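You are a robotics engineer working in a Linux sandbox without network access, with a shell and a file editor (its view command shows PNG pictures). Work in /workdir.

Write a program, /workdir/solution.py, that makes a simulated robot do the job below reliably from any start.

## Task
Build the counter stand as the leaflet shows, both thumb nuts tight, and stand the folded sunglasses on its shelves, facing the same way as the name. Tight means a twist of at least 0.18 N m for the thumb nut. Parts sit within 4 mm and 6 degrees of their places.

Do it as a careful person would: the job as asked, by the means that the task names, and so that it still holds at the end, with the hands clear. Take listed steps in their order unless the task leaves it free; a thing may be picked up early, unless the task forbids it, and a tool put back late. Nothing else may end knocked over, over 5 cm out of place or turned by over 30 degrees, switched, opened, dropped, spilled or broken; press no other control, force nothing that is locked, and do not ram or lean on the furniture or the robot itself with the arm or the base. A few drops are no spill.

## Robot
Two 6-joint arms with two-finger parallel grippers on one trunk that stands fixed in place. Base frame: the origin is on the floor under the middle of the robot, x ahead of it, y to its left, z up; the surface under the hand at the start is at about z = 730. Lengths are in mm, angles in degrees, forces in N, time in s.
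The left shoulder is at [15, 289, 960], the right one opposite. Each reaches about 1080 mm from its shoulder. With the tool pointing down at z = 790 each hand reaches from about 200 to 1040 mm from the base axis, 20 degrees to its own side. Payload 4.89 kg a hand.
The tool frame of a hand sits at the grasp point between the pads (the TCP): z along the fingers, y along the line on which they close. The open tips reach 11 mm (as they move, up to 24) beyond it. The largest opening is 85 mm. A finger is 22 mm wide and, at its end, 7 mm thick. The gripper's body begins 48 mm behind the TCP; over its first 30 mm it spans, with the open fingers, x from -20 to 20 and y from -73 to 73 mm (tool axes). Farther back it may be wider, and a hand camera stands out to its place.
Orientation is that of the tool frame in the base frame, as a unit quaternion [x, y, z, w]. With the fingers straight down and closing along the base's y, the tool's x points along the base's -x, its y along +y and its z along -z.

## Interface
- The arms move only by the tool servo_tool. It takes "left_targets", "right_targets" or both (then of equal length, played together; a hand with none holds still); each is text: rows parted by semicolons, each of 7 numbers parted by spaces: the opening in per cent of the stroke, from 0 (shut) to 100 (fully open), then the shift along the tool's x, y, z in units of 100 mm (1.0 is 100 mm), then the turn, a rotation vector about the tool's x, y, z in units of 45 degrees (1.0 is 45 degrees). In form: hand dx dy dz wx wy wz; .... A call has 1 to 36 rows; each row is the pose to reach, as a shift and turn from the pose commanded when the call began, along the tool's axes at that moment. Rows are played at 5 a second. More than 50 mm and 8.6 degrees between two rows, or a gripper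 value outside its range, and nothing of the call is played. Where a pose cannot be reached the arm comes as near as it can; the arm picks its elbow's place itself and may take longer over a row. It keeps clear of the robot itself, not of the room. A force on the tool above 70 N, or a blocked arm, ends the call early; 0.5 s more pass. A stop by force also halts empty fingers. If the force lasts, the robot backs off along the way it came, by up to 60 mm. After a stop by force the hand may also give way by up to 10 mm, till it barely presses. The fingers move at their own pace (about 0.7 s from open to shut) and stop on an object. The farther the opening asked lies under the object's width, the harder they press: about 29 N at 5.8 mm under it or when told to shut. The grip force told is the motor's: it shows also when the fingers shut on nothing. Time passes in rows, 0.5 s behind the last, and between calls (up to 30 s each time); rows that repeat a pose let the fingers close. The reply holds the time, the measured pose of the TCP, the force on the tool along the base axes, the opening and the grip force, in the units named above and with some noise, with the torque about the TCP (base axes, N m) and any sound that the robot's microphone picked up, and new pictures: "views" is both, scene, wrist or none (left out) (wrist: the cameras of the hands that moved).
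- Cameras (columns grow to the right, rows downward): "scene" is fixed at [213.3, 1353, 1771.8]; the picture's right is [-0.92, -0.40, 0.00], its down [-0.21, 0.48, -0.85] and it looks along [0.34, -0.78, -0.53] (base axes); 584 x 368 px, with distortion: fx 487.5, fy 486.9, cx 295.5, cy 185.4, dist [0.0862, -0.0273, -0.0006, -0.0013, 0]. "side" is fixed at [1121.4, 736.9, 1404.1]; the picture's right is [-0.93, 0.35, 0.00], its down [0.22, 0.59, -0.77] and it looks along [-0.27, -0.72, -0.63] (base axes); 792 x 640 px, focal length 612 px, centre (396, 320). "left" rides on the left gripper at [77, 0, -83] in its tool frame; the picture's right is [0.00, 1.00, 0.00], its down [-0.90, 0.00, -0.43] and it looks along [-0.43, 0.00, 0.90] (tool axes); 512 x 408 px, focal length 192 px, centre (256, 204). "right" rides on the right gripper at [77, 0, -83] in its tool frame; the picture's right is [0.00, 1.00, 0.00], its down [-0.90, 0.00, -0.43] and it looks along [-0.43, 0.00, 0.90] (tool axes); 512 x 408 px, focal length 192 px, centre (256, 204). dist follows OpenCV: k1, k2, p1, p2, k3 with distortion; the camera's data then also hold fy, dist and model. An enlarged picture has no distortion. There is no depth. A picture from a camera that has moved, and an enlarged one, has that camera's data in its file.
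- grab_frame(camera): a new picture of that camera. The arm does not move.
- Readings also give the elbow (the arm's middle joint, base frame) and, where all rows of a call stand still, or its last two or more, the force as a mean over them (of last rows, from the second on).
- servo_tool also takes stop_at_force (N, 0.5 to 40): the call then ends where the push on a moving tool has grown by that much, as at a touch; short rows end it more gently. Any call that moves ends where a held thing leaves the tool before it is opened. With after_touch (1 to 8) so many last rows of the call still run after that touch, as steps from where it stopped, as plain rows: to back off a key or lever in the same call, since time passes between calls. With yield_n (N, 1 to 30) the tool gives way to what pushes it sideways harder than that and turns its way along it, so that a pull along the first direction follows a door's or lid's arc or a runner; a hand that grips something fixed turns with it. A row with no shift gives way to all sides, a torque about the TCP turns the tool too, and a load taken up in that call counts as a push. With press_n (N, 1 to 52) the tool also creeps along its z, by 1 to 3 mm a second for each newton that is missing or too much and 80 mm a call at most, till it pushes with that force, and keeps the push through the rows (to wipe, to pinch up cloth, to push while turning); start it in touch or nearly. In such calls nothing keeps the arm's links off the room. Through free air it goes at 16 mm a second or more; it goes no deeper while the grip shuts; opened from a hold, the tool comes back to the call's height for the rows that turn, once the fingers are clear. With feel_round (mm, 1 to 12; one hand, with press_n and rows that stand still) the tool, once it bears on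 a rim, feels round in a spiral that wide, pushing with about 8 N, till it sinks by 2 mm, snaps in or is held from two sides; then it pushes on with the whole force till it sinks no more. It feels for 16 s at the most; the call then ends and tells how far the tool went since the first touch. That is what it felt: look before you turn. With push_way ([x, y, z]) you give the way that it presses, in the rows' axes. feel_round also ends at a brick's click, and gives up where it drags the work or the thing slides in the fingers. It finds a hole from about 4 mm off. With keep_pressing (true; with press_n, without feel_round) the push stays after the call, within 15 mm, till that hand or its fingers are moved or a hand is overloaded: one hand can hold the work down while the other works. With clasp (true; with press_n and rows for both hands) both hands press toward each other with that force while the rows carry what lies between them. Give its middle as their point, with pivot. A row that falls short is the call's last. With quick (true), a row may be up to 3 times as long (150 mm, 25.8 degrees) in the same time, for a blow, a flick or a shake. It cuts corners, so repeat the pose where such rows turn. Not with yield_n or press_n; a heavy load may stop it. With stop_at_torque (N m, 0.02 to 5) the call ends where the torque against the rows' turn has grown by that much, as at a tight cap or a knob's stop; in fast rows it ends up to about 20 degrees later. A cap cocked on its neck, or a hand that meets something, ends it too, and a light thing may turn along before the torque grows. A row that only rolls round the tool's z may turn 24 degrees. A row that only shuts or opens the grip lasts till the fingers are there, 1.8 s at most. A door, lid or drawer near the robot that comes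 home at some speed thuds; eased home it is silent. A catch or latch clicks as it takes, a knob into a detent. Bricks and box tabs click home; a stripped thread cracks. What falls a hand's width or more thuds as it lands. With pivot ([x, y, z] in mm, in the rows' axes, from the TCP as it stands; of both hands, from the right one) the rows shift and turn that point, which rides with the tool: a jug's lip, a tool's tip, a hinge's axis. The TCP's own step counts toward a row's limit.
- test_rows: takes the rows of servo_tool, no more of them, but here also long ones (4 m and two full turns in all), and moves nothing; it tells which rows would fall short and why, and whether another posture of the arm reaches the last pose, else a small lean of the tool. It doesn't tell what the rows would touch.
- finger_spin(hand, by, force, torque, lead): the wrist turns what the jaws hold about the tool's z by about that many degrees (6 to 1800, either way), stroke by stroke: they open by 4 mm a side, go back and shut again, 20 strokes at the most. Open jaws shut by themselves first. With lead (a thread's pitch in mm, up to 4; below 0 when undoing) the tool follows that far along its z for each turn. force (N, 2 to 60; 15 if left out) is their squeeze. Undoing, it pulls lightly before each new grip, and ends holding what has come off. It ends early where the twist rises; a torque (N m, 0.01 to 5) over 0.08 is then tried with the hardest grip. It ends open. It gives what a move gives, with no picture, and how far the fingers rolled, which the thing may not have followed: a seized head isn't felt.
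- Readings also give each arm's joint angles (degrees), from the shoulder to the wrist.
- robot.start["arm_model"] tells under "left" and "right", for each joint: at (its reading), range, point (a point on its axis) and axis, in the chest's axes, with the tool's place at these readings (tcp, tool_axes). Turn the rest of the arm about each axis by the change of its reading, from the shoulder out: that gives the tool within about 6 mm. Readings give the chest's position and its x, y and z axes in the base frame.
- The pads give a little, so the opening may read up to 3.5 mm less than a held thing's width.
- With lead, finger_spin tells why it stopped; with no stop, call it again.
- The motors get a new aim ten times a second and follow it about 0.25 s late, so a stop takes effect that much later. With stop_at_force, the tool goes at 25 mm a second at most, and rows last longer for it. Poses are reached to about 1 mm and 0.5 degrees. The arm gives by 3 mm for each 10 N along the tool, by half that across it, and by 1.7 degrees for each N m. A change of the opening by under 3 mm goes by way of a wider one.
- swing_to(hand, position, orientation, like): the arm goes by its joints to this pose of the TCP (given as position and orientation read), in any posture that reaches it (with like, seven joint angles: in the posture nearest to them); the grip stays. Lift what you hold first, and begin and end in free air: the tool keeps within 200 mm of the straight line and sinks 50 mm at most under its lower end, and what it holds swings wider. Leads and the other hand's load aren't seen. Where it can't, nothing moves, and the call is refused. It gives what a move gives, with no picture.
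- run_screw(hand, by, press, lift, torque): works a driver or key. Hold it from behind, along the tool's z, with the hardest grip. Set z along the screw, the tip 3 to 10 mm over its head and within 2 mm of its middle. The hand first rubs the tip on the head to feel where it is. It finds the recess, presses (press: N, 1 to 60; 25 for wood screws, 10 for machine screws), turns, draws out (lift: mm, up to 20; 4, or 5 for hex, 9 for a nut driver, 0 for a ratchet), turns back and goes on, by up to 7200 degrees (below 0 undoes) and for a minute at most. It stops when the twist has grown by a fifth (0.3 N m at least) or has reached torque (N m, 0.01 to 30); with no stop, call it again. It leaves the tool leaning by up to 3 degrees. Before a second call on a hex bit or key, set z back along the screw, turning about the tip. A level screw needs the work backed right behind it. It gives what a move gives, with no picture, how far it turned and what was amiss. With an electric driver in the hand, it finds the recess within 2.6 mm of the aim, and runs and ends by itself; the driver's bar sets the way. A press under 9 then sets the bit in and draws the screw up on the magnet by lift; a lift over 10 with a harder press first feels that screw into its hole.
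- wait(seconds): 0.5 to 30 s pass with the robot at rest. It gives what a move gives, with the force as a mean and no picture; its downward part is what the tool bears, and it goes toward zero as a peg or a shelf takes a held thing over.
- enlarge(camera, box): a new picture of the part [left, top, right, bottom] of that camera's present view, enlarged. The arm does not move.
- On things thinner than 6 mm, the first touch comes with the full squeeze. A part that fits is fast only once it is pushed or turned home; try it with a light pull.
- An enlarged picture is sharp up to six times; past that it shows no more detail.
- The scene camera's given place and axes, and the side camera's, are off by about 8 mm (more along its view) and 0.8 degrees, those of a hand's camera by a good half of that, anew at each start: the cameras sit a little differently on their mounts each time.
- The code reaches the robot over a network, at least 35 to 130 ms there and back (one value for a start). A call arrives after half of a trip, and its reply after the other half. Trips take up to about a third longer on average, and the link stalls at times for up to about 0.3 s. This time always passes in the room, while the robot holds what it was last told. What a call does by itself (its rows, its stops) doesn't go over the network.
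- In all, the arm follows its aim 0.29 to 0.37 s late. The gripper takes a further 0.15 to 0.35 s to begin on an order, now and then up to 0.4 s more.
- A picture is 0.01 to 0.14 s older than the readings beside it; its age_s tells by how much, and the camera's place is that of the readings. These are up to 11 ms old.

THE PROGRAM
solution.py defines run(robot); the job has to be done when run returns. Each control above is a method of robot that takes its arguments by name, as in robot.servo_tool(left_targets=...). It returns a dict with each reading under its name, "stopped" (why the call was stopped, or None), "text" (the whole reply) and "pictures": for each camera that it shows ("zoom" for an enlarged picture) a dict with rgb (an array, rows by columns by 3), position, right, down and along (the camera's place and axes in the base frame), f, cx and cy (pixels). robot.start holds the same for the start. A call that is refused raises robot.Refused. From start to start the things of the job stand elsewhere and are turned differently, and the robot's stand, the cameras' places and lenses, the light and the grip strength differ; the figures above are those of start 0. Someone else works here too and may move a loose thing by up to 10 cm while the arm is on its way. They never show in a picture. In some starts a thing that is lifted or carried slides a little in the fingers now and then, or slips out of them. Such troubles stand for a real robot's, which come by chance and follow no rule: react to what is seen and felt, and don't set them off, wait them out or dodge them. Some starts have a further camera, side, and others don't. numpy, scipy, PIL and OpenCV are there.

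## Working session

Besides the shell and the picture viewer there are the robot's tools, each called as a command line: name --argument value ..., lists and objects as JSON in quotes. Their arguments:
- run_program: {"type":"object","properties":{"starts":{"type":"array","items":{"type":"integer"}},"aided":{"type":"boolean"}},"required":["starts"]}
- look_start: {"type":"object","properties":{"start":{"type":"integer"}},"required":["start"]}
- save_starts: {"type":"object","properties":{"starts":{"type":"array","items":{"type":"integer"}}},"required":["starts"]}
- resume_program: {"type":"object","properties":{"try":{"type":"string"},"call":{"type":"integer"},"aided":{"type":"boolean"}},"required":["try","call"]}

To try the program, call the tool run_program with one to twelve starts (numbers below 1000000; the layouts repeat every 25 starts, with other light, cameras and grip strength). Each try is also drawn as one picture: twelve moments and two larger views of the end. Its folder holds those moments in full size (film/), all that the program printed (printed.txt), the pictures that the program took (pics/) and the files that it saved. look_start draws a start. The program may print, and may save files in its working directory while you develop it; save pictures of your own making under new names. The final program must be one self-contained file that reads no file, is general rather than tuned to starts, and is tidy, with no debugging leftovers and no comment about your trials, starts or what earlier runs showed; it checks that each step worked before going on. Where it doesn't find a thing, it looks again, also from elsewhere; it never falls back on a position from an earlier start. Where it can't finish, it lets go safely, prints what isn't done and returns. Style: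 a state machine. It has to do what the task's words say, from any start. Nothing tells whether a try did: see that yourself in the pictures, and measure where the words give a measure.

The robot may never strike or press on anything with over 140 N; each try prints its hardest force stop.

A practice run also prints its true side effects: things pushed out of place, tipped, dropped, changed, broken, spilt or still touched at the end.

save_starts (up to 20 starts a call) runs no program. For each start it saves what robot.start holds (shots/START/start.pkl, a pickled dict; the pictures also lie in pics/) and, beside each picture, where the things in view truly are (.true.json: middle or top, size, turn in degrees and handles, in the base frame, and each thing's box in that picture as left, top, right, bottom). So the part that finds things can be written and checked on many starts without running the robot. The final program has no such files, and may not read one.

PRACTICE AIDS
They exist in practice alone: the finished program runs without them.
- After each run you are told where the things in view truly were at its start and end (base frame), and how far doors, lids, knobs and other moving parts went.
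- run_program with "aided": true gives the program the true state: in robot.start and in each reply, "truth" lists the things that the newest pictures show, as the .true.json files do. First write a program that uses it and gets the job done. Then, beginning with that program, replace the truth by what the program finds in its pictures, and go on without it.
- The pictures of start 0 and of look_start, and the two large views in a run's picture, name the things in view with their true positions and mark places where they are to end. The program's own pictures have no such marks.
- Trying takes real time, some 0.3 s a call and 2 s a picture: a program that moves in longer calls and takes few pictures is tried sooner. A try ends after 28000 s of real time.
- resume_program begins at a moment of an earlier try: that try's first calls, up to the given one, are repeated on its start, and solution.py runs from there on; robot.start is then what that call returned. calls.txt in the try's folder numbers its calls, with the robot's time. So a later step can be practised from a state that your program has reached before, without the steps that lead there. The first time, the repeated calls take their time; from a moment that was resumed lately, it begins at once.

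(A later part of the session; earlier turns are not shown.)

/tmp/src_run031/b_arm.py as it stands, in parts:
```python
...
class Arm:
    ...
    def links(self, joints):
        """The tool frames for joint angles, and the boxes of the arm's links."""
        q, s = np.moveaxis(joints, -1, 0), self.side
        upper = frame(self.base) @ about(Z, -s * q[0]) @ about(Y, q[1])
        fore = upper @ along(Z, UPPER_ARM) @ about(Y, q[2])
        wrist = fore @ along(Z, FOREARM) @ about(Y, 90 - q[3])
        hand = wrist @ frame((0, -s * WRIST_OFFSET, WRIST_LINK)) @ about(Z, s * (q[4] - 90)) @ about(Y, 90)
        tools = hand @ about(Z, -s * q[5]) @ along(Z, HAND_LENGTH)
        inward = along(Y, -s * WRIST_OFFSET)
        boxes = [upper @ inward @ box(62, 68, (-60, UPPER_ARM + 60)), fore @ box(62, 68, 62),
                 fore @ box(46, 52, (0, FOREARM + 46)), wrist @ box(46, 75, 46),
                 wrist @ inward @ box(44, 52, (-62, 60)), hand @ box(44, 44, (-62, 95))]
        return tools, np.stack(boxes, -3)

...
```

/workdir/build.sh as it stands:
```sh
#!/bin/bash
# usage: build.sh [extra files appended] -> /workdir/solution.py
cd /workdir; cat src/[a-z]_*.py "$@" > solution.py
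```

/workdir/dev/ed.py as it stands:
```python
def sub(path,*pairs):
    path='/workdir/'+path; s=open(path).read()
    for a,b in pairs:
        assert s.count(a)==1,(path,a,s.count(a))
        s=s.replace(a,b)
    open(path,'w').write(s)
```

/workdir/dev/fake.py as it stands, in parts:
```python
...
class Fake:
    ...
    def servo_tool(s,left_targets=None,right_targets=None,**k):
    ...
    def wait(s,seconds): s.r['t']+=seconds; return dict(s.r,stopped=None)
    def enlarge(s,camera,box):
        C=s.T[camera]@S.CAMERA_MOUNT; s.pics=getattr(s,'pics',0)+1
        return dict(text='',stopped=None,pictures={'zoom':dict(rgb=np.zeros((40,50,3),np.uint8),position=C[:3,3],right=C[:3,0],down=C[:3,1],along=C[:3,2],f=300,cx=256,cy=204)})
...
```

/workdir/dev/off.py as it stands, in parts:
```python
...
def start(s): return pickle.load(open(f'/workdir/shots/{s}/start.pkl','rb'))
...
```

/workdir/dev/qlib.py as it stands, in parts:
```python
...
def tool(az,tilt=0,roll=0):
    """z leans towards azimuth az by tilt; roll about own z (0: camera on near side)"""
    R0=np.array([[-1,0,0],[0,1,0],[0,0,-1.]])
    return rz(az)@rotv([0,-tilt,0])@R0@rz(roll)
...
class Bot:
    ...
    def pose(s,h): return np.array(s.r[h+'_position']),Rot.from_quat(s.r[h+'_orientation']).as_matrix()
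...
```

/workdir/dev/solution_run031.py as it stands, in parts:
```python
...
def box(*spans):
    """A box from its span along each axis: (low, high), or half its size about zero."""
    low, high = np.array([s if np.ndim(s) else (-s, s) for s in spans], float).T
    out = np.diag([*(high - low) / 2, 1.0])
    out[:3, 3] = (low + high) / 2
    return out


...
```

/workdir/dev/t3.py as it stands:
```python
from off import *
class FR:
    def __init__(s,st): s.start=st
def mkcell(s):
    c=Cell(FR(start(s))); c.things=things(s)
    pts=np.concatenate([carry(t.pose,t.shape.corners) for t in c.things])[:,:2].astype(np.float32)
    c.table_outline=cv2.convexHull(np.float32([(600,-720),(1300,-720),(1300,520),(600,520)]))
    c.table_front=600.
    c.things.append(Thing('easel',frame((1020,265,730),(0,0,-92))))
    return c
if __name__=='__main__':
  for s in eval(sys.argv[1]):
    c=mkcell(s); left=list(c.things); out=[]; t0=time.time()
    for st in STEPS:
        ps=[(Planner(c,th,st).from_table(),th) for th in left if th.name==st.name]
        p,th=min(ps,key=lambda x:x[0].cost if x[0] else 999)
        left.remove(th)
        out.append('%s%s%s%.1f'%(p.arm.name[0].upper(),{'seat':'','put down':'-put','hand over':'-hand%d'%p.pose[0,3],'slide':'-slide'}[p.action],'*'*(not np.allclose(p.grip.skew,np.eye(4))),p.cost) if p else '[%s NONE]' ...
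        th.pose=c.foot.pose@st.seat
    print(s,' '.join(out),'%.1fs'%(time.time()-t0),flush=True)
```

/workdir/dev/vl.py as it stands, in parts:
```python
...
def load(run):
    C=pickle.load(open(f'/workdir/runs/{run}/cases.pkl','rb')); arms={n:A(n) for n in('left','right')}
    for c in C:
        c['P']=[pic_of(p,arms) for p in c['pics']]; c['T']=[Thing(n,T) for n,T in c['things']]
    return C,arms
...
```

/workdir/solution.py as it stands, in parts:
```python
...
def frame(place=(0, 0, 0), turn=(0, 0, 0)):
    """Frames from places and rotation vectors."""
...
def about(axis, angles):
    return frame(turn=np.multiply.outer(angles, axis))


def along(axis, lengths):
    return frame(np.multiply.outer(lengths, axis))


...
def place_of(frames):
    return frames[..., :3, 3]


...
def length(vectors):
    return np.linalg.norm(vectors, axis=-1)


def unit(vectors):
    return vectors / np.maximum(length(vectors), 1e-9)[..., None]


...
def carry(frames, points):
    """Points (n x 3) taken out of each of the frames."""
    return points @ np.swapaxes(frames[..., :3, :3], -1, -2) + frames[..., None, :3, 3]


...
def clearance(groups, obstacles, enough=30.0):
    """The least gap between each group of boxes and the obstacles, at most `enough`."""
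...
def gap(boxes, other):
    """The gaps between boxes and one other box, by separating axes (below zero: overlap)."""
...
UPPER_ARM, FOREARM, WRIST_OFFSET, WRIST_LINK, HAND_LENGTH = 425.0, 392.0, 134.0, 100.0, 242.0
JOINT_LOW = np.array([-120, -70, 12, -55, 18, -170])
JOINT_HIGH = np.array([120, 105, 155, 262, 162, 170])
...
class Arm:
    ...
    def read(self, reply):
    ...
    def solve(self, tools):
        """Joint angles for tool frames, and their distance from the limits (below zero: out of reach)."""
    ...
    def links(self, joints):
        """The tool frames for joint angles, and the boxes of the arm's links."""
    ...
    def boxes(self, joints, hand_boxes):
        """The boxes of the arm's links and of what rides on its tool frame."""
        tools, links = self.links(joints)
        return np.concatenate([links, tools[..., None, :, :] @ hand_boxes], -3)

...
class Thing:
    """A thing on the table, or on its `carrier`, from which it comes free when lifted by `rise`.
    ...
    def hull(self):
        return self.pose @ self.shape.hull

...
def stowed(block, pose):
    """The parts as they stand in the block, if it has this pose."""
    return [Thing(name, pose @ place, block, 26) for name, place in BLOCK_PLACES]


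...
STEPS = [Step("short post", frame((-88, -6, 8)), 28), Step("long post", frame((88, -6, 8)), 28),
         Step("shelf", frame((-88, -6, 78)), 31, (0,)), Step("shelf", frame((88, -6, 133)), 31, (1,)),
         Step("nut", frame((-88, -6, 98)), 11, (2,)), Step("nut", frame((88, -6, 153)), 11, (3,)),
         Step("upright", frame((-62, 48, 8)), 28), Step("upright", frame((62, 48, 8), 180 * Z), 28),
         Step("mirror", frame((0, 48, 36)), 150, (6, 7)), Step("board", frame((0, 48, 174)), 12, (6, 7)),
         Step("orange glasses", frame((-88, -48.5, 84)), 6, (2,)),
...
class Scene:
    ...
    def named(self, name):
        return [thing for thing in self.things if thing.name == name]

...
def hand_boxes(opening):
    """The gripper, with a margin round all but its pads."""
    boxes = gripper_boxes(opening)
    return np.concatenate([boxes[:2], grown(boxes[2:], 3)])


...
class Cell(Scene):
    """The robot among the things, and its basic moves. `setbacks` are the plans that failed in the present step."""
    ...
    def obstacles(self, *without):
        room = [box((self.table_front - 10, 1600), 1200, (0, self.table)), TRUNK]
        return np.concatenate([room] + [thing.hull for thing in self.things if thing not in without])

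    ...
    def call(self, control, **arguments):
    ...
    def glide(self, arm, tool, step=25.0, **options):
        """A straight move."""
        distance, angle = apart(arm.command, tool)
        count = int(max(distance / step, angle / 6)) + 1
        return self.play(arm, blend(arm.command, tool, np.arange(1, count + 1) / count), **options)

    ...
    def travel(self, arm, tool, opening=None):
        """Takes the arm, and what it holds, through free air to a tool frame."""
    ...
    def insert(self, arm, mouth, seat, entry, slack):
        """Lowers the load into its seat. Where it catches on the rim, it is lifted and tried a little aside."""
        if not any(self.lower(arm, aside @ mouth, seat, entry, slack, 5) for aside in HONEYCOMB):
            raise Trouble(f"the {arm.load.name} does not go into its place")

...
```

View /workdir/runs/031_start445/film.png

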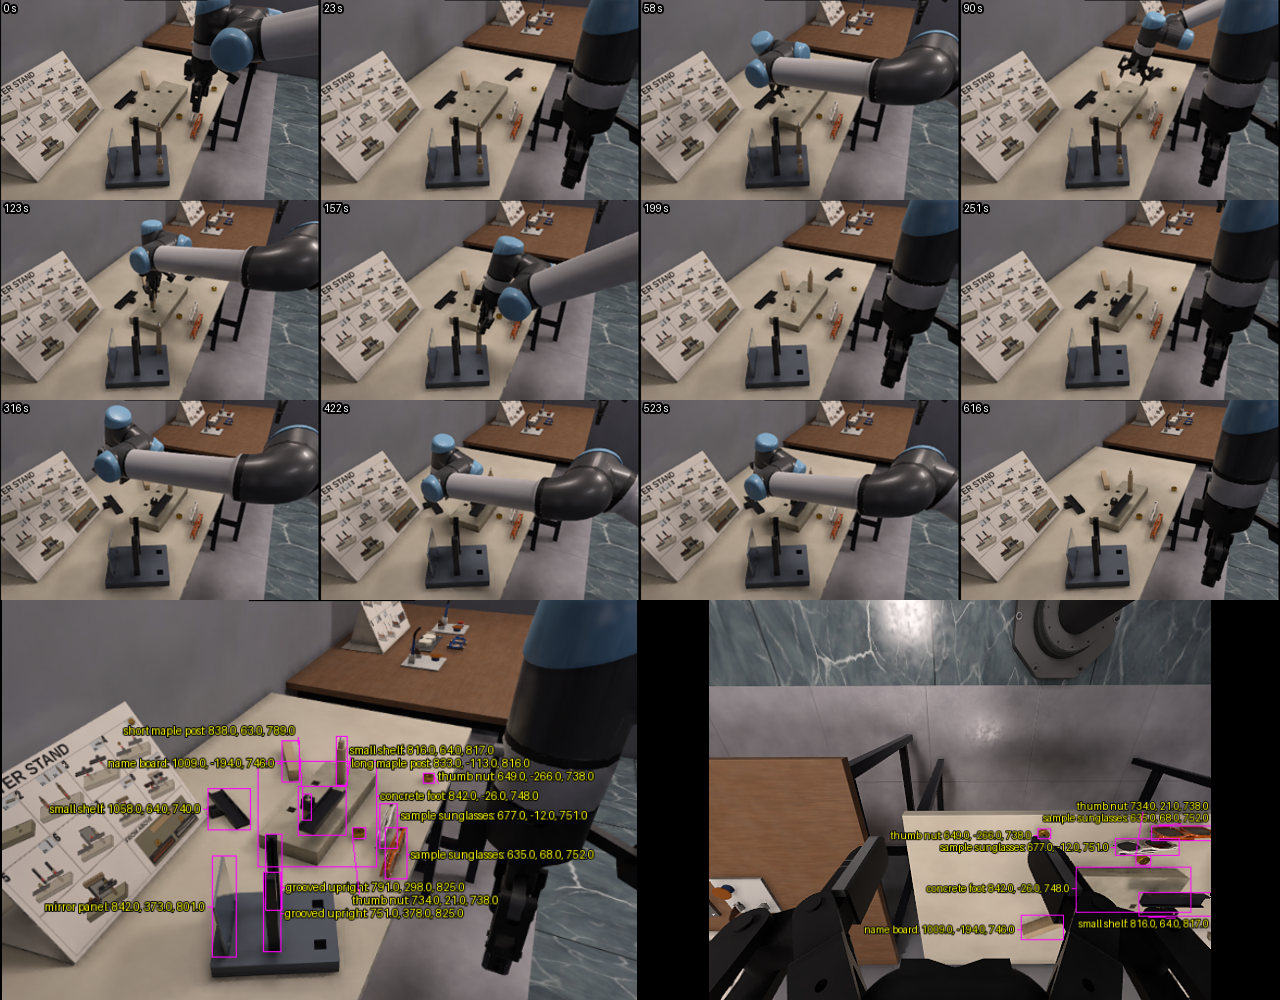

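```bash
cd /workdir/runs/031_start445; ls pics | tr '\n' ' '; sed -n '150,260p' calls.txt | awk '{printf "%s %s %s | ",$1,$2,substr($4,1,3)}'
```

```text
000_left.json 000_left.png 000_right.json 000_right.png 000_scene.json 000_scene.png 000_side.json 000_side.png 001_zoom.json 001_zoom.png 002_zoom.json 002_zoom.png 005_zoom.json 005_zoom.png 009_zoom.json 009_zoom.png 012_zoom.json 012_zoom.png 016_zoom.json 016_zoom.png 021_zoom.json 021_zoom.png 025_zoom.json 025_zoom.png 028_zoom.json 028_zoom.png 032_zoom.json 032_zoom.png 037_zoom.json 037_zoom.png 042_zoom.json 042_zoom.png 046_zoom.json 046_zoom.png 049_zoom.json 049_zoom.png 053_zoom.json 053_zoom.png 059_zoom.json 059_zoom.png 064_zoom.json 064_zoom.png 068_zoom.json 068_zoom.png 071_zoom.json 071_zoom.png 075_zoom.json 075_zoom.png 080_zoom.json 080_zoom.png 087_zoom.json 087_zoom.png 095_zoom.json 095_zoom.png 096_zoom.json 096_zoom.png 107_zoom.json 107_zoom.png 108_zoom.json 108_zoom.png 113_zoom.json 113_zoom.png 121_zoom.json 121_zoom.png 128_zoom.json 128_zoom.png 129_zoom.json 129_zoom.png 141_zoom.json 141_zoom.png 142_zoom.json 142_zoom.png 148_zoom.json 148_zoom.png 156_zoom.json 156_zoom.png 164_zoom.json 164_zoom.png 165_zoom.json 165_zoom.png 174_zoom.json 174_zoom.png 175_zoom.json 175_zoom.png 183_zoom.json 183_zoom.png 191_zoom.json 191_zoom.png 201_zoom.json 201_zoom.png 206_zoom.json 206_zoom.png 211_zoom.json 211_zoom.png 216_zoom.json 216_zoom.png 222_zoom.json 222_zoom.png 230_zoom.json 230_zoom.png 238_zoom.json 238_zoom.png 245_zoom.json 245_zoom.png 253_zoom.json 253_zoom.png 259_zoom.json 259_zoom.png 267_zoom.json 267_zoom.png 274_zoom.json 274_zoom.png 282_zoom.json 282_zoom.png 288_zoom.json 288_zoom.png 296_zoom.json 296_zoom.png 302_zoom.json 302_zoom.png 310_zoom.json 310_zoom.png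 317_zoom.json 317_zoom.png 324_zoom.json 324_zoom.png 332_zoom.json 332_zoom.png 339_zoom.json 339_zoom.png 347_zoom.json 347_zoom.png 354_zoom.json 354_zoom.png 360_zoom.json 360_zoom.png 368_zoom.json 368_zoom.png 375_zoom.json 375_zoom.png 150 252.1 ser | 151 256.9 ser | 152 258.6 ser | 153 260.1 wai | 154 260.1 enl | 155 261.2 ser | 156 264.4 ser | 157 265.3 ser | 158 266.2 ser | 159 267.9 ser | 160 269.0 wai | 161 269.0 enl | 162 271.3 ser | 163 272.5 ser | 164 277.5 ser | 165 278.8 ser | 166 282.9 ser | 167 287.4 ser | 168 292.0 ser | 169 293.1 wai | 170 293.1 enl | 171 297.7 ser | 172 301.4 ser | 173 302.4 wai | 174 302.4 enl | 175 305.9 ser | 176 316.1 ser | 177 317.2 wai | 178 317.2 enl | 179 322.4 ser | 180 323.9 wai | 181 328.8 ser | 182 329.8 wai | 183 329.9 enl | 184 334.7 ser | 185 336.3 wai | 186 350.3 ser | 187 351.9 wai | 188 351.9 enl | 189 353.1 ser | 190 356.2 ser | 191 357.1 ser | 192 358.1 ser | 193 359.8 ser | 194 360.9 wai | 195 360.9 enl | 196 363.0 ser | 197 364.3 ser | 198 368.4 ser | 199 374.1 ser | 200 375.6 ser | 201 376.7 wai | 202 376.7 enl | 203 377.8 ser | 204 380.9 ser | 205 381.8 ser | 206 382.7 ser | 207 384.5 ser | 208 385.5 wai | 209 385.6 enl | 210 387.2 ser | 211 388.6 ser | 212 392.7 ser | 213 398.6 ser | 214 400.1 ser | 215 401.2 wai | 216 401.2 enl | 217 402.3 ser | 218 405.4 ser | 219 406.3 ser | 220 408.0 ser | 221 409.1 wai | 222 409.1 enl | 223 411.0 ser | 224 412.3 ser | 225 416.4 ser | 226 422.2 ser | 227 423.7 ser | 228 424.7 wai | 229 424.8 enl | 230 425.9 ser | 231 428.9 ser | 232 429.8 ser | 233 430.8 ser | 234 432.5 ser | 235 433.6 wai | 236 433.6 enl | 237 435.9 ser | 238 438.1 ser | 239 442.2 ser | 240 447.9 ser | 241 449.4 ser | 242 450.4 wai | 243 450.5 enl | 244 451.8 ser | 245 454.9 ser | 246 455.8 ser | 247 457.5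 ser | 248 458.6 wai | 249 458.6 enl | 250 460.7 ser | 251 462.0 ser | 252 466.1 ser | 253 471.8 ser | 254 473.3 ser | 255 474.3 wai | 256 474.4 enl | 257 475.4 ser | 258 478.5 ser | 259 479.4 ser | 260 481.2 ser | 
```

```bash
cd /workdir/runs/031_start445; cat > /workdir/dev/pm.py <<'E'
import sys,cv2,numpy as np,json
run=sys.argv[1]; ims=[]; k=float(sys.argv[3]) if len(sys.argv)>3 else .6; cols=int(sys.argv[4]) if len(sys.argv)>4 else 4
for n in eval(sys.argv[2]):
    im=cv2.imread(f'/workdir/runs/{run}/pics/{n:03d}_zoom.png'); im=cv2.resize(im,(int(512*k),int(408*k))); im=(255*(im/255.)**.7).astype(np.uint8); cv2.putText(im,str(n),(3,14),0,.5,(0,255,255)); ims.append(im)
    j=json.load(open(f'/workdir/runs/{run}/pics/{n:03d}_zoom.json')); print(n,np.round(j['position']),np.round(j['along'],2),np.round(j['right'],2))
ims+=[0*ims[0]]*(-len(ims)%cols)
cv2.imwrite('/tmp/m.png',np.vstack([np.hstack(ims[i:i+cols]) for i in range(0,len(ims),cols)]))
E
python3 /workdir/dev/pm.py 031_start445 '[183,191,216,222,230,238,245,253,267,282,296,375]'
```

```text
183 [957.  -8. 950.] [ 0.08 -0.   -1.  ] [-0.03 -1.   -0.  ]
191 [995.  -3. 874.] [ 0.08 -0.   -1.  ] [-0.03 -1.   -0.  ]
216 [912.  63. 949.] [ 0.56 -0.21 -0.8 ] [0.82 0.   0.57]
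222 [888. 164. 890.] [ 0.58 -0.41 -0.71] [ 0.58  0.82 -0.  ]
230 [919. 152. 822.] [ 0.58 -0.42 -0.7 ] [ 0.58  0.81 -0.  ]
238 [1012.   84.  945.] [-0.09  0.06 -0.99] [-0.58 -0.81  0.01]
245 [1035.   68.  876.] [-0.07  0.05 -1.  ] [-0.58 -0.81 -0.  ]
253 [894. 170. 892.] [ 0.58 -0.42 -0.7 ] [0.58 0.81 0.  ]
267 [1012.   86.  944.] [-0.08  0.06 -1.  ] [-0.58 -0.81  0.  ]
282 [897. 169. 893.] [ 0.58 -0.42 -0.7 ] [ 0.59  0.81 -0.  ]
296 [1006.   80.  945.] [-0.08  0.05 -1.  ] [-0.55 -0.84  0.  ]
375 [910. 143. 822.] [ 0.6  -0.4  -0.69] [0.55 0.84 0.  ]
```

View /tmp/m.png

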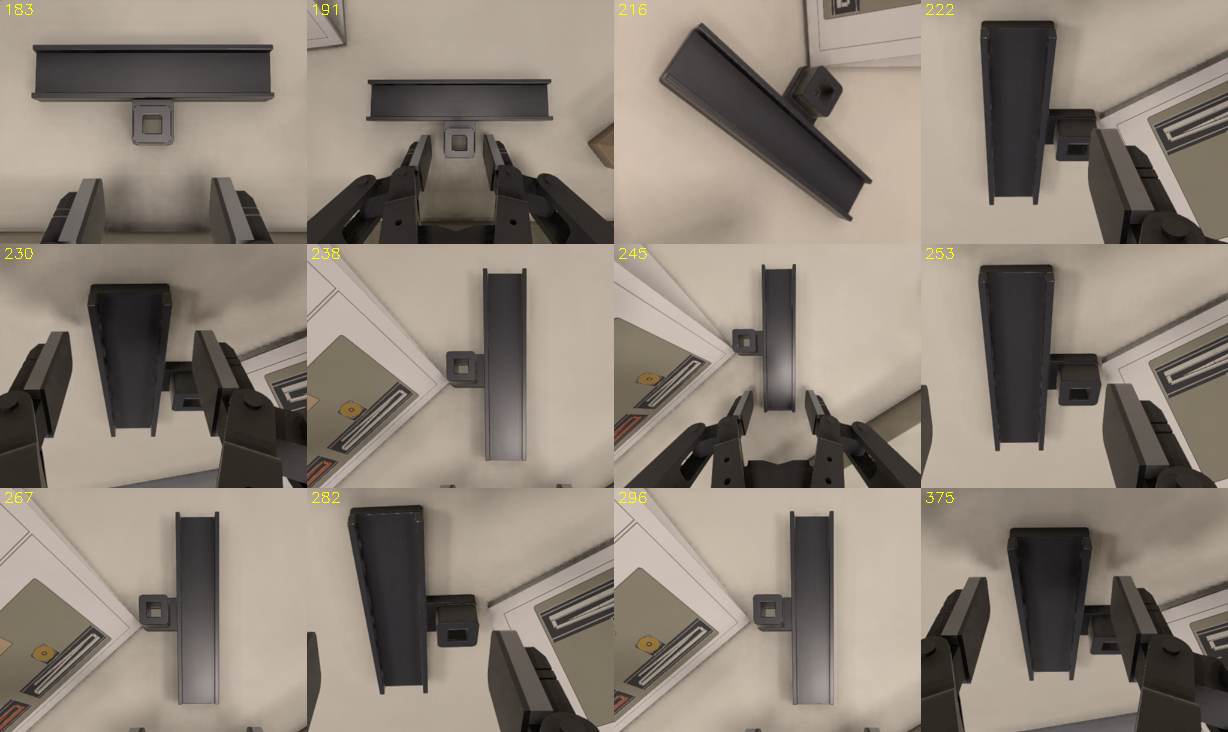

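```bash
cd /workdir; cat > /tmp/probe.py <<'E'

def run(robot):
    def show(r): print({k:r[k] for k in ('left_position','left_force','left_gripper_width','left_finger_force')},r.get('stopped'))
    r=robot.wait(seconds=.5); show(r)
    for o in (0,0,60,45,40,35,0):
        r=robot.servo_tool(left_targets=f"{o} 0 0 0 0 0 0"); show(r)
        if o==0: robot.enlarge(camera='left',box=[128,120,384,324])
    r=robot.servo_tool(left_targets="0 0 0 -.15 0 0 0; 0 0 0 -.3 0 0 0"); show(r); robot.enlarge(camera='left',box=[128,120,384,324])
E
./build.sh /tmp/probe.py
```

```text
(no output)
```

resume_program --try "031_start445" --call 195

```text
start 445: the program ran to its end; ended at 373 s after 13 calls; force stops 0; side effects: none; picture: runs/032_start445/film.png
truly, at the start (base frame, mm): concrete foot middle [842.0, -26.0, 748.0], turned -92.0 degrees; short maple post middle [684.0, 345.0, 787.0], turned -63.0 degrees; small shelf middle [1003.0, -6.0, 740.0], turned 88.0 degrees; sample sunglasses middle [635.0, 68.0, 752.0], turned -88.0 degrees; long maple post middle [724.0, 264.0, 814.0], turned -63.0 degrees; small shelf middle [777.0, -383.0, 740.0], turned 78.0 degrees; sample sunglasses middle [677.0, -12.0, 751.0], turned -84.0 degrees; grooved upright middle [751.0, 378.0, 825.0], turned -63.0 degrees; grooved upright middle [791.0, 298.0, 825.0], turned 117.0 degrees; mirror panel middle [842.0, 373.0, 801.0], turned -63.0 degrees; name board middle [1009.0, -194.0, 746.0], turned 124.0 degrees; thumb nut middle [734.0, 21.0, 738.0], turned 91.0 degrees; thumb nut middle [649.0, -266.0, 738.0], turned 174.0 degrees; orange sample sunglasses left temple middle [644.0, 72.0, 757.0], turned to 88.0 degrees (shut 88.0, open 0.0); orange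 sample sunglasses right temple middle [650.0, 65.0, 757.0], turned to 87.6 degrees (shut 88.0, open 0.0); drilled block middle [769.0, 336.0, 743.0], turned -63.0 degrees
truly, at the end (base frame, mm): concrete foot middle [842.0, -26.0, 748.0], turned -92.0 degrees; short maple post middle [838.0, 63.0, 789.0], turned -92.0 degrees; small shelf middle [1063.0, 66.0, 740.0], turned -36.0 degrees; sample sunglasses middle [635.0, 68.0, 752.0], turned -88.0 degrees; long maple post middle [833.0, -113.0, 816.0], turned -92.0 degrees; small shelf middle [816.0, 64.0, 817.0], turned -92.0 degrees; sample sunglasses middle [677.0, -12.0, 751.0], turned -84.0 degrees; grooved upright middle [751.0, 378.0, 825.0], turned -63.0 degrees; grooved upright middle [791.0, 298.0, 825.0], turned 116.0 degrees; mirror panel middle [842.0, 373.0, 801.0], turned -63.0 degrees; name board middle [1009.0, -194.0, 746.0], turned 124.0 degrees; thumb nut middle [734.0, 21.0, 738.0], turned 91.0 degrees; thumb nut middle [649.0, -266.0, 738.0], turned 174.0 degrees; leaflet middle [1153.0, 317.0, 863.0], turned -85.0 degrees; white sample sunglasses right temple middle [692.0, -14.0, 756.0], turned to 87.6 degrees (shut 88.0, open 0.0); white sample sunglasses left temple middle [685.0, -7.0, 756.0], turned to 88.0 degrees (shut 88.0, open 0.0)
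truly, parts that move: orange sample sunglasses left temple turns from 88 (shut) to 0 (open) degrees: 88 at the start, 88 to 88 on the way, 88 at the end; orange sample sunglasses right temple turns from 88 (shut) to 0 (open) degrees: 87.6 at the start, 87.6 to 87.6 on the way, 87.6 at the end; white sample sunglasses right temple turns from 88 (shut) to 0 (open) degrees: 87.6 at the start, 87.6 to 87.6 on the way, 87.6 at the end; white sample sunglasses left temple turns from 88 (shut) to 0 (open) degrees: 88 at the start, 88 to 88 on the way, 88 at the end
{'left_position': [1000.4, 93.3, 770.2], 'left_force': [0.5, -0.1, -0.8], 'left_gripper_width': 53.8, 'left_finger_force': 0.1} None
{'left_position': [1001.2, 93.2, 770.9], 'left_force': [-0.4, 0.8, -0.5], 'left_gripper_width': 0.0, 'left_finger_force': 24.1} None
{'left_position': [1001.2, 93.2, 770.9], 'left_force': [0.0, 0.5, -0.2], 'left_gripper_width': 0.0, 'left_finger_force': 24.3} None
{'left_position': [1001.2, 93.7, 770.8], 'left_force': [-0.3, -0.4, 1.1], 'left_gripper_width': 50.8, 'left_finger_force': 0.0} None
{'left_position': [1000.7, 93.2, 770.5], 'left_force': [0.7, 1.2, -0.3], 'left_gripper_width': 37.9, 'left_finger_force': 0.1} None
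{'left_position': [1000.6, 92.9, 770.4], 'left_force': [-0.6, 0.0, 0.1], 'left_gripper_width': 34.0, 'left_finger_force': 0.0} None
{'left_position': [1001.1, 93.4, 770.9], 'left_force': [0.5, 0.0, -0.4], 'left_gripper_width': 29.9, 'left_finger_force': 0.0} None
{'left_position': [1001.4, 93.2, 770.8], 'left_force': [-0.2, -0.1, -0.6], 'left_gripper_width': 0.1, 'left_finger_force': 24.2} None
{'left_position': [990.5, 100.9, 790.0], 'left_force': [1.1, -0.6, -0.5], 'left_gripper_width': 0.1, 'left_finger_force': 24.1} None
```

```bash
cd /workdir; cat > /tmp/probe.py <<'E'

def run(robot):
    r=robot.wait(seconds=.5); print(r['text'])
    print(robot.test_rows(left_targets="60 0 0 .03 0 0 0; 60 0 0 .06 0 0 0; 60 0 0 .10 0 0 0")['text'])
    r=robot.servo_tool(left_targets="63 0 0 .05 0 0 0; 63 0 0 .10 0 0 0",stop_at_force=8); print([l for l in r['text'].split('\n') if not l.startswith(('right','chest'))])
    r=robot.wait(seconds=1); print(r['left_position'],r['left_joint angles'])
    r=robot.servo_tool(left_targets="63 0 0 -.3 0 0 0"); print([l for l in r['text'].split('\n') if not l.startswith(('right','chest'))])
    r=robot.wait(seconds=1); print(r['left_position'],r['left_joint angles'])
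E
./build.sh /tmp/probe.py
```

```text
(no output)
```

resume_program --try "031_start445" --call 195

```text
start 445: the program ran to its end; ended at 367 s after 6 calls; force stops 0; side effects: none; picture: runs/033_start445/film.png
truly, at the start (base frame, mm): concrete foot middle [842.0, -26.0, 748.0], turned -92.0 degrees; short maple post middle [684.0, 345.0, 787.0], turned -63.0 degrees; small shelf middle [1003.0, -6.0, 740.0], turned 88.0 degrees; sample sunglasses middle [635.0, 68.0, 752.0], turned -88.0 degrees; long maple post middle [724.0, 264.0, 814.0], turned -63.0 degrees; small shelf middle [777.0, -383.0, 740.0], turned 78.0 degrees; sample sunglasses middle [677.0, -12.0, 751.0], turned -84.0 degrees; grooved upright middle [751.0, 378.0, 825.0], turned -63.0 degrees; grooved upright middle [791.0, 298.0, 825.0], turned 117.0 degrees; mirror panel middle [842.0, 373.0, 801.0], turned -63.0 degrees; name board middle [1009.0, -194.0, 746.0], turned 124.0 degrees; thumb nut middle [734.0, 21.0, 738.0], turned 91.0 degrees; thumb nut middle [649.0, -266.0, 738.0], turned 174.0 degrees; orange sample sunglasses left temple middle [644.0, 72.0, 757.0], turned to 88.0 degrees (shut 88.0, open 0.0); orange sample sunglasses right temple middle [650.0, 65.0, 757.0], turned to 87.6 degrees (shut 88.0, open 0.0); drilled block middle [769.0, 336.0, 743.0], turned -63.0 degrees
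truly, at the end (base frame, mm): concrete foot middle [842.0, -26.0, 748.0], turned -92.0 degrees; short maple post middle [838.0, 63.0, 789.0], turned -92.0 degrees; small shelf middle [1063.0, 66.0, 740.0], turned -36.0 degrees; sample sunglasses middle [635.0, 68.0, 752.0], turned -88.0 degrees; long maple post middle [833.0, -113.0, 816.0], turned -92.0 degrees; small shelf middle [816.0, 64.0, 817.0], turned -92.0 degrees; sample sunglasses middle [677.0, -12.0, 751.0], turned -84.0 degrees; grooved upright middle [751.0, 378.0, 825.0], turned -63.0 degrees; grooved upright middle [791.0, 298.0, 825.0], turned 116.0 degrees; mirror panel middle [842.0, 373.0, 801.0], turned -63.0 degrees; name board middle [1009.0, -194.0, 746.0], turned 124.0 degrees; thumb nut middle [734.0, 21.0, 738.0], turned 91.0 degrees; thumb nut middle [649.0, -266.0, 738.0], turned 174.0 degrees; leaflet middle [1153.0, 317.0, 863.0], turned -85.0 degrees; white sample sunglasses right temple middle [692.0, -14.0, 756.0], turned to 87.6 degrees (shut 88.0, open 0.0); white sample sunglasses left temple middle [685.0, -7.0, 756.0], turned to 88.0 degrees (shut 88.0, open 0.0)
truly, parts that move: orange sample sunglasses left temple turns from 88 (shut) to 0 (open) degrees: 88 at the start, 88 to 88 on the way, 88 at the end; orange sample sunglasses right temple turns from 88 (shut) to 0 (open) degrees: 87.6 at the start, 87.6 to 87.6 on the way, 87.6 at the end; white sample sunglasses right temple turns from 88 (shut) to 0 (open) degrees: 87.6 at the start, 87.6 to 87.6 on the way, 87.6 at the end; white sample sunglasses left temple turns from 88 (shut) to 0 (open) degrees: 88 at the start, 88 to 88 on the way, 88 at the end
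t: 362.0
left_position: [1000.4, 93.2, 770.1]
left_orientation: [0.302, 0.937, -0.054, 0.17]
left_force: [0.1, 0.3, 0.1]
left_mean force: [-0.1, 0.22, 0.0]
left_torque: [0.02, -0.01, -0.03]
left_gripper_width: 53.8
left_finger_force: 0.0
left_joint angles: [9.2, 82.7, 0.0, 14.5, 115.7, 81.0, -25.0]
left_elbow: [475.0, 348.4, 1013.7]
right_position: [437.5, -479.4, 1054.4]
right_orientation: [0.001, 1.0, 0.002, 0.001]
right_force: [-0.1, 0.0, 0.0]
right_mean force: [0.01, -0.01, -0.14]
right_torque: [-0.01, -0.02, 0.0]
right_gripper_width: 84.6
right_finger_force: 0.0
right_joint angles: [-29.5, -17.4, 0.0, 117.6, 100.1, 89.8, -29.4]
right_elbow: [-44.5, -350.4, 1368.0]
the left forearm leant on something, up to 28 N
chest position: [-0.6, -0.1, 959.9]
chest axes: [[1.0, 0.0, 0.0007], [0.0, 1.0, 0.0003], [-0.0007, -0.0003, 1.0]]
every row is in reach
['t: 363.3', 'left_position: [1005.7, 90.4, 775.4]', 'left_orientation: [0.302, 0.935, -0.052, 0.178]', 'left_force: [-0.4, 0.0, 0.1]', 'left_torque: [-0.01, -0.01, -0.01]', 'left_gripper_width: 53.8', 'left_finger_force: 0.1', 'left_joint angles: [9.3, 84.0, 0.0, 11.6, 115.1, 81.1, -24.9]', 'left_elbow: [478.3, 342.5, 1004.7]', "left joints allow a turn about the tool's z of: [150.0, -200.0]", 'the left forearm leant on something, up to 77 N', 'hardest press of base, trunk or arm so far: 77 N', 'stops so far: 1', 'stopped in row 2 (left hand): the arm was blocked (forearm on something outside); the commanded pose is now the measured one']
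[1005.9, 90.4, 775.5] [9.4, 83.9, 0.0, 11.7, 115.2, 81.1, -24.9]
['t: 365.8', 'left_position: [997.3, 97.6, 799.3]', 'left_orientation: [0.302, 0.935, -0.053, 0.178]', 'left_force: [0.5, 0.4, 0.0]', 'left_torque: [0.01, 0.0, 0.01]', 'left_gripper_width: 53.8', 'left_finger_force: 0.1', 'left_joint angles: [9.0, 77.5, 0.0, 21.4, 118.4, 81.0, -25.2]', 'left_elbow: [467.9, 345.9, 1052.9]', "left joints allow a turn about the tool's z of: [150.0, -200.0]", 'the left forearm leant on something, up to 8 N', 'hardest press of base, trunk or arm so far: 77 N', 'stops so far: 1']
[997.3, 97.3, 799.8] [9.0, 77.5, 0.0, 21.3, 118.2, 81.0, -25.2]
```

```bash
cd /workdir; cat > /tmp/probe.py <<'E'

np.set_printoptions(precision=1,suppress=True,linewidth=190)
def skel(arm,joints):
    q,s=np.moveaxis(joints,-1,0),arm.side
    upper=frame(arm.base)@about(Z,-s*q[0])@about(Y,q[1]); fore=upper@along(Z,UPPER_ARM)@about(Y,q[2]); wrist=fore@along(Z,FOREARM)@about(Y,90-q[3])
    w2=wrist@along(Y,-s*WRIST_OFFSET); w3=w2@along(Z,WRIST_LINK); fl=arm.links(joints)[0]@along(Z,-142)
    return np.stack([place_of(f) for f in(upper,fore,wrist,w2,w3,fl)],-2)
def setup(st):
    c=Cell(type('R',(),{'start':st})()); c.table_front=600.
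    b=Thing('block',frame((769,336,730),-63.5*Z)); f=Thing('foot',frame((842,-26,730),-92*Z))
    c.things=[b,f,Thing('easel',frame((1015,305,730),-85*Z)),Thing('board',frame((1009,-194,730),124*Z))]+stowed(b,b.pose)[2:]+[Thing(s.name,f.pose@s.seat) for s in STEPS[:3]]
    return c
def poses(c):
    arm=c.arms[0]; rng=np.random.default_rng(0); U=c.named('upright'); N=40000
    for seg,share,off in((1,.55,0),(1,1,0),(1,1.1,0),(2,-.3,0),(2,.55,0),(2,1,0),(2,1.25,0),(3,.5,0),(3,1,0),(4,.5,0)):
        best=None
        for u in U:
            top=place_of(u.pose)+178*Z
            J=rng.uniform(JOINT_LOW,JOINT_HIGH,(N,6)); J[:,0]=rng.uniform(-30,40,N); J[:,1]=rng.uniform(20,95,N); J[:,2]=rng.uniform(15,100,N); J[:,5]*=.5
            T=arm.links(J)[0]
            for _ in range(6):
                J,m=arm.solve(T); K=skel(arm,J); P=K[:,seg]+share*(K[:,seg+1]-K[:,seg]); T=frame(top+80*Z-P)@T
            J,m=arm.solve(T); K=skel(arm,J); P=K[:,seg]+share*(K[:,seg+1]-K[:,seg]); J2,m2=arm.solve(along(Z,-55)@T)
            ok=(m>4)&(m2>2)&(length(P-top-80*Z)<2)&(T[:,2,2]<.1); T,J,J2,K=T[ok][:1500],J[ok][:1500],J2[ok][:1500],K[ok][:1500]
            if not len(T): continue
            B=arm.boxes(J2,hand_boxes(54)); room=np.minimum(clearance(B,c.obstacles(u),60),np.minimum(clearance(B[:,6:],u.hull,60),clearance(arm.boxes(J,hand_boxes(54)),u.hull,60)+20))
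            score=np.where(room>28,-np.abs(unit(K[:,seg+1]-K[:,seg])[:,2])*100+room*.3,-999); i=score.argmax()
            if score[i]>-999 and (not best or score[i]>best[0]): best=(score[i],T[i],u)
        yield seg,share,best
def run(robot):
    c=setup(dict(robot.start,arm_model=MODEL)); c.robot=robot; arm=c.arms[0]
    arm.base=arm.base+place_of(arm.tool)-place_of(arm.links(arm.joints)[0]); c.arms[1].base=arm.base*(1,-1,1); print('base',arm.base)
    arm.opening=54; c.glide(arm,arm.tool@along(Z,-85))
    for seg,share,best in poses(c):
        if not best: print(seg,share,'no pose'); continue
        _,T,u=best
        try: c.travel(arm,along(Z,15)@T)
        except Trouble as e: print(seg,share,e); continue
        c.glide(arm,along(Z,-8)@T); d=-arm.command[2,:3]*.012; hit=None
        for k in range(40):
            r=c.call('servo_tool',left_targets='63.5 %f %f %f 0 0 0'%tuple(d)); hit=[l for l in r['text'].split('\n') if 'leant' in l or 'stopped' in l] or (length(arm.force)>4 and ['force'])
            if hit: break
        J=arm.solve(arm.tool)[0]; K=skel(arm,J); pts=carry(u.pose,np.array([(x,y,178) for x in(-8,0,8) for y in(-8,0,8)]))
        D=[length(np.linspace(a,b,200)[:,None]-pts).min() for a,b in zip(K,K[1:])]
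        print(seg,share,k,hit,'skeleton',np.array(D),'boxes',gap(arm.links(J)[1],u.hull[0]))
        arm.command=arm.tool; c.glide(arm,along(Z,15)@T)
E
python3 - <<'E'
import pickle
s=pickle.load(open('/workdir/shots/20/start.pkl','rb'))
m={h:{'point':[list(map(float,s['arm_model'][h]['point'][0]))]} for h in('left','right')}
print(m, s['arm_model']['left'].keys(), s['arm_model']['left']['point'])
open('/tmp/probe.py','a').write('MODEL=%r\n'%m)
E
./build.sh /tmp/probe.py; python3 - <<'E'
import pickle,sys; sys.path.insert(0,'/workdir')
from solution import *
c=setup(pickle.load(open('/workdir/shots/20/start.pkl','rb')))
for seg,share,b in poses(c): print(seg,share,b and (round(b[0]),place_of(b[1]),b[1][:3,2]))
E
```

```text
{'left': {'point': [[60.0, 420.0, 0.0]]}, 'right': {'point': [[60.0, -420.0, 0.0]]}} dict_keys(['at', 'range', 'point', 'axis', 'slides', 'tcp', 'tool_axes']) [[60.0, 420.0, 0.0], [73.3, 282.6, 0.0], [73.3, 282.6, 0.0], [135.4, 420.3, 418.3], [512.6, 456.8, 318.4], [524.9, 330.4, 318.4], [624.4, 340.0, 218.5]]
1 0.55 None
1 1 None
1 1.1 (-44, array([949.5, 149.5, 966.6]), array([ 0.7, -0.4, -0.5]))
2 -0.3 (8, array([946.6, 266.5, 883.8]), array([ 0.4,  0.7, -0.6]))
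2 0.55 None
2 1 None
2 1.25 (14, array([831.9, 653.2, 944.9]), array([-0. ,  0.9, -0.4]))
3 0.5 None
3 1 (-67, array([650.2, 145.3, 870.4]), array([-0.6, -0.6, -0.5]))
4 0.5 (8, array([606.4, 248.8, 993.5]), array([-1. , -0.3, -0. ]))
```

```bash
cd /workdir; python3 - <<'E'
s=open('/tmp/probe.py').read()
s=s.replace("c.obstacles(u),60","c.obstacles(*U),60").replace("u.hull,60","np.concatenate([v.hull for v in U]),60").replace("along(Z,-55)","along(Z,-46)").replace("room>28","room>22")
s=s.replace("pts=carry(u.pose,np.array([(x,y,178) for x in(-8,0,8) for y in(-8,0,8)]))","pts=np.concatenate([carry(v.pose,np.array([(x,y,178) for x in(-8,0,8) for y in(-8,0,8)])) for v in c.named('upright')])")
s=s.replace("gap(arm.links(J)[1],u.hull[0])","np.min([gap(arm.links(J)[1],v.hull[0]) for v in c.named('upright')],0)")
open('/tmp/probe.py','w').write(s)
E
./build.sh /tmp/probe.py; python3 - <<'E'
import pickle,sys; sys.path.insert(0,'/workdir')
from solution import *
c=setup(pickle.load(open('/workdir/shots/20/start.pkl','rb')))
for seg,share,b in poses(c): print(seg,share,b and (round(b[0]),place_of(b[1]),b[1][:3,2]))
E
```

```text
1 0.55 None
1 1 (-29, array([939.7, 363.5, 973.6]), array([ 0.4,  0.9, -0.3]))
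1 1.1 (-28, array([ 966.1,  184.5, 1135.1]), array([1. , 0. , 0.1]))
2 -0.3 (13, array([ 769.5, -105.7, 1112.4]), array([ 0.2, -1. ,  0.1]))
2 0.55 (13, array([910.9, 126.3, 906.8]), array([ 0.3, -0.8, -0.5]))
2 1 (12, array([861.1, 609.8, 940.7]), array([ 0.1,  0.9, -0.4]))
2 1.25 (14, array([834.1, 650.9, 938. ]), array([-0. ,  0.9, -0.4]))
3 0.5 (-5, array([783.1, 606.8, 906.3]), array([-0.1,  0.9, -0.4]))
3 1 (6, array([722.6, 587.3, 876.5]), array([-0.1,  0.9, -0.5]))
4 0.5 (8, array([630.5, 526.5, 993.6]), array([-0.6,  0.8, -0. ]))
```

resume_program --try "031_start445" --call 195

```text
start 445: the program ran to its end; ended at 620 s after 235 calls; force stops 0; side effects: none; picture: runs/034_start445/film.png
truly, at the start (base frame, mm): concrete foot middle [842.0, -26.0, 748.0], turned -92.0 degrees; short maple post middle [684.0, 345.0, 787.0], turned -63.0 degrees; small shelf middle [1003.0, -6.0, 740.0], turned 88.0 degrees; sample sunglasses middle [635.0, 68.0, 752.0], turned -88.0 degrees; long maple post middle [724.0, 264.0, 814.0], turned -63.0 degrees; small shelf middle [777.0, -383.0, 740.0], turned 78.0 degrees; sample sunglasses middle [677.0, -12.0, 751.0], turned -84.0 degrees; grooved upright middle [751.0, 378.0, 825.0], turned -63.0 degrees; grooved upright middle [791.0, 298.0, 825.0], turned 117.0 degrees; mirror panel middle [842.0, 373.0, 801.0], turned -63.0 degrees; name board middle [1009.0, -194.0, 746.0], turned 124.0 degrees; thumb nut middle [734.0, 21.0, 738.0], turned 91.0 degrees; thumb nut middle [649.0, -266.0, 738.0], turned 174.0 degrees; orange sample sunglasses left temple middle [644.0, 72.0, 757.0], turned to 88.0 degrees (shut 88.0, open 0.0); orange sample sunglasses right temple middle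 [650.0, 65.0, 757.0], turned to 87.6 degrees (shut 88.0, open 0.0); drilled block middle [769.0, 336.0, 743.0], turned -63.0 degrees
truly, at the end (base frame, mm): concrete foot middle [842.0, -26.0, 748.0], turned -92.0 degrees; short maple post middle [838.0, 63.0, 789.0], turned -92.0 degrees; small shelf middle [1063.0, 66.0, 740.0], turned -36.0 degrees; sample sunglasses middle [635.0, 68.0, 752.0], turned -88.0 degrees; long maple post middle [833.0, -113.0, 816.0], turned -92.0 degrees; small shelf middle [816.0, 64.0, 817.0], turned -92.0 degrees; sample sunglasses middle [677.0, -12.0, 751.0], turned -84.0 degrees; grooved upright middle [751.0, 378.0, 825.0], turned -63.0 degrees; grooved upright middle [787.0, 306.0, 825.0], turned 117.0 degrees; mirror panel middle [842.0, 373.0, 801.0], turned -63.0 degrees; name board middle [1009.0, -194.0, 746.0], turned 124.0 degrees; thumb nut middle [734.0, 21.0, 738.0], turned 91.0 degrees; thumb nut middle [649.0, -266.0, 738.0], turned 174.0 degrees; drilled block middle [769.0, 336.0, 743.0], turned -63.0 degrees
truly, parts that move: orange sample sunglasses left temple turns from 88 (shut) to 0 (open) degrees: 88 at the start, 88 to 88 on the way, 88 at the end; orange sample sunglasses right temple turns from 88 (shut) to 0 (open) degrees: 87.6 at the start, 87.6 to 87.6 on the way, 87.6 at the end; white sample sunglasses right temple turns from 88 (shut) to 0 (open) degrees: 87.6 at the start, 87.6 to 87.6 on the way, 87.6 at the end; white sample sunglasses left temple turns from 88 (shut) to 0 (open) degrees: 88 at the start, 88 to 88 on the way, 88 at the end
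base [ 59.4 419.7 960.2]
1 0.55 no pose
1 1 the left arm did not arrive
1 1.1 21 ['the left forearm leant on something, up to 10 N'] skeleton [409.3  65.5  65.5 139.3 199.5] boxes [342.7 333.8   3.4  11.7  67.4 124.7]
2 -0.3 39 False skeleton [366.2  37.   37.  165.  204. ] boxes [277.4 281.8 -24.  -26.6 110.   90.8]
2 0.55 30 ['the left forearm leant on something, up to 11 N'] skeleton [411.4  74.   37.2  47.8  77.3] boxes [317.8 340.5  10.6 -12.4  -4.4  27. ]
2 1 21 ['the left forearm leant on something, up to 30 N'] skeleton [431.5 131.8  46.7  46.7 121.3] boxes [331.5 346.5  69.9  46.9  -8.4  60.7]
2 1.25 39 False skeleton [431.3 160.7  34.6  34.6 109.5] boxes [318.2 335.5 105.6  82.6 -26.6  47.4]
3 0.5 29 ['the left forearm leant on something, up to 13 N'] skeleton [460.3 139.4  49.7  35.5  58.5] boxes [369.5 378.5  71.9  48.9  -8.9  -0.3]
3 1 22 ['the left wrist leant on something, up to 11 N'] skeleton [506.8 165.5 103.3  46.5  36.7] boxes [425.8 425.8  90.9  65.3  31.   -8.7]
4 0.5 the left arm did not arrive
```

```bash
cd /workdir; ./build.sh dev/log.py; cd dev; (timeout 280 python3 t3.py 'range(13)' > /tmp/old1.txt 2>&1 &  timeout 280 python3 t3.py 'range(13,25)' > /tmp/old2.txt; wait); cd ..; python3 - <<'E'
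import sys; sys.path.insert(0,'dev')
from ed import sub
sub('src/b_arm.py',('fore @ box(46, 52, (0, FOREARM + 46))','fore @ box(64, 64, (0, FOREARM + 56))'))
E
./build.sh dev/log.py; cd dev; (timeout 280 python3 t3.py 'range(13)' > /tmp/new1.txt 2>&1 &  timeout 280 python3 t3.py 'range(13,25)' > /tmp/new2.txt; wait); diff <(cat /tmp/old[12].txt | sed 's/ [0-9.]*s$//' | grep -v import) <(cat /tmp/new[12].txt| sed 's/ [0-9.]*s$//'| grep -v import); wc -l /tmp/new?.txt
```

```text
  14 /tmp/new1.txt
  13 /tmp/new2.txt
  27 total
```

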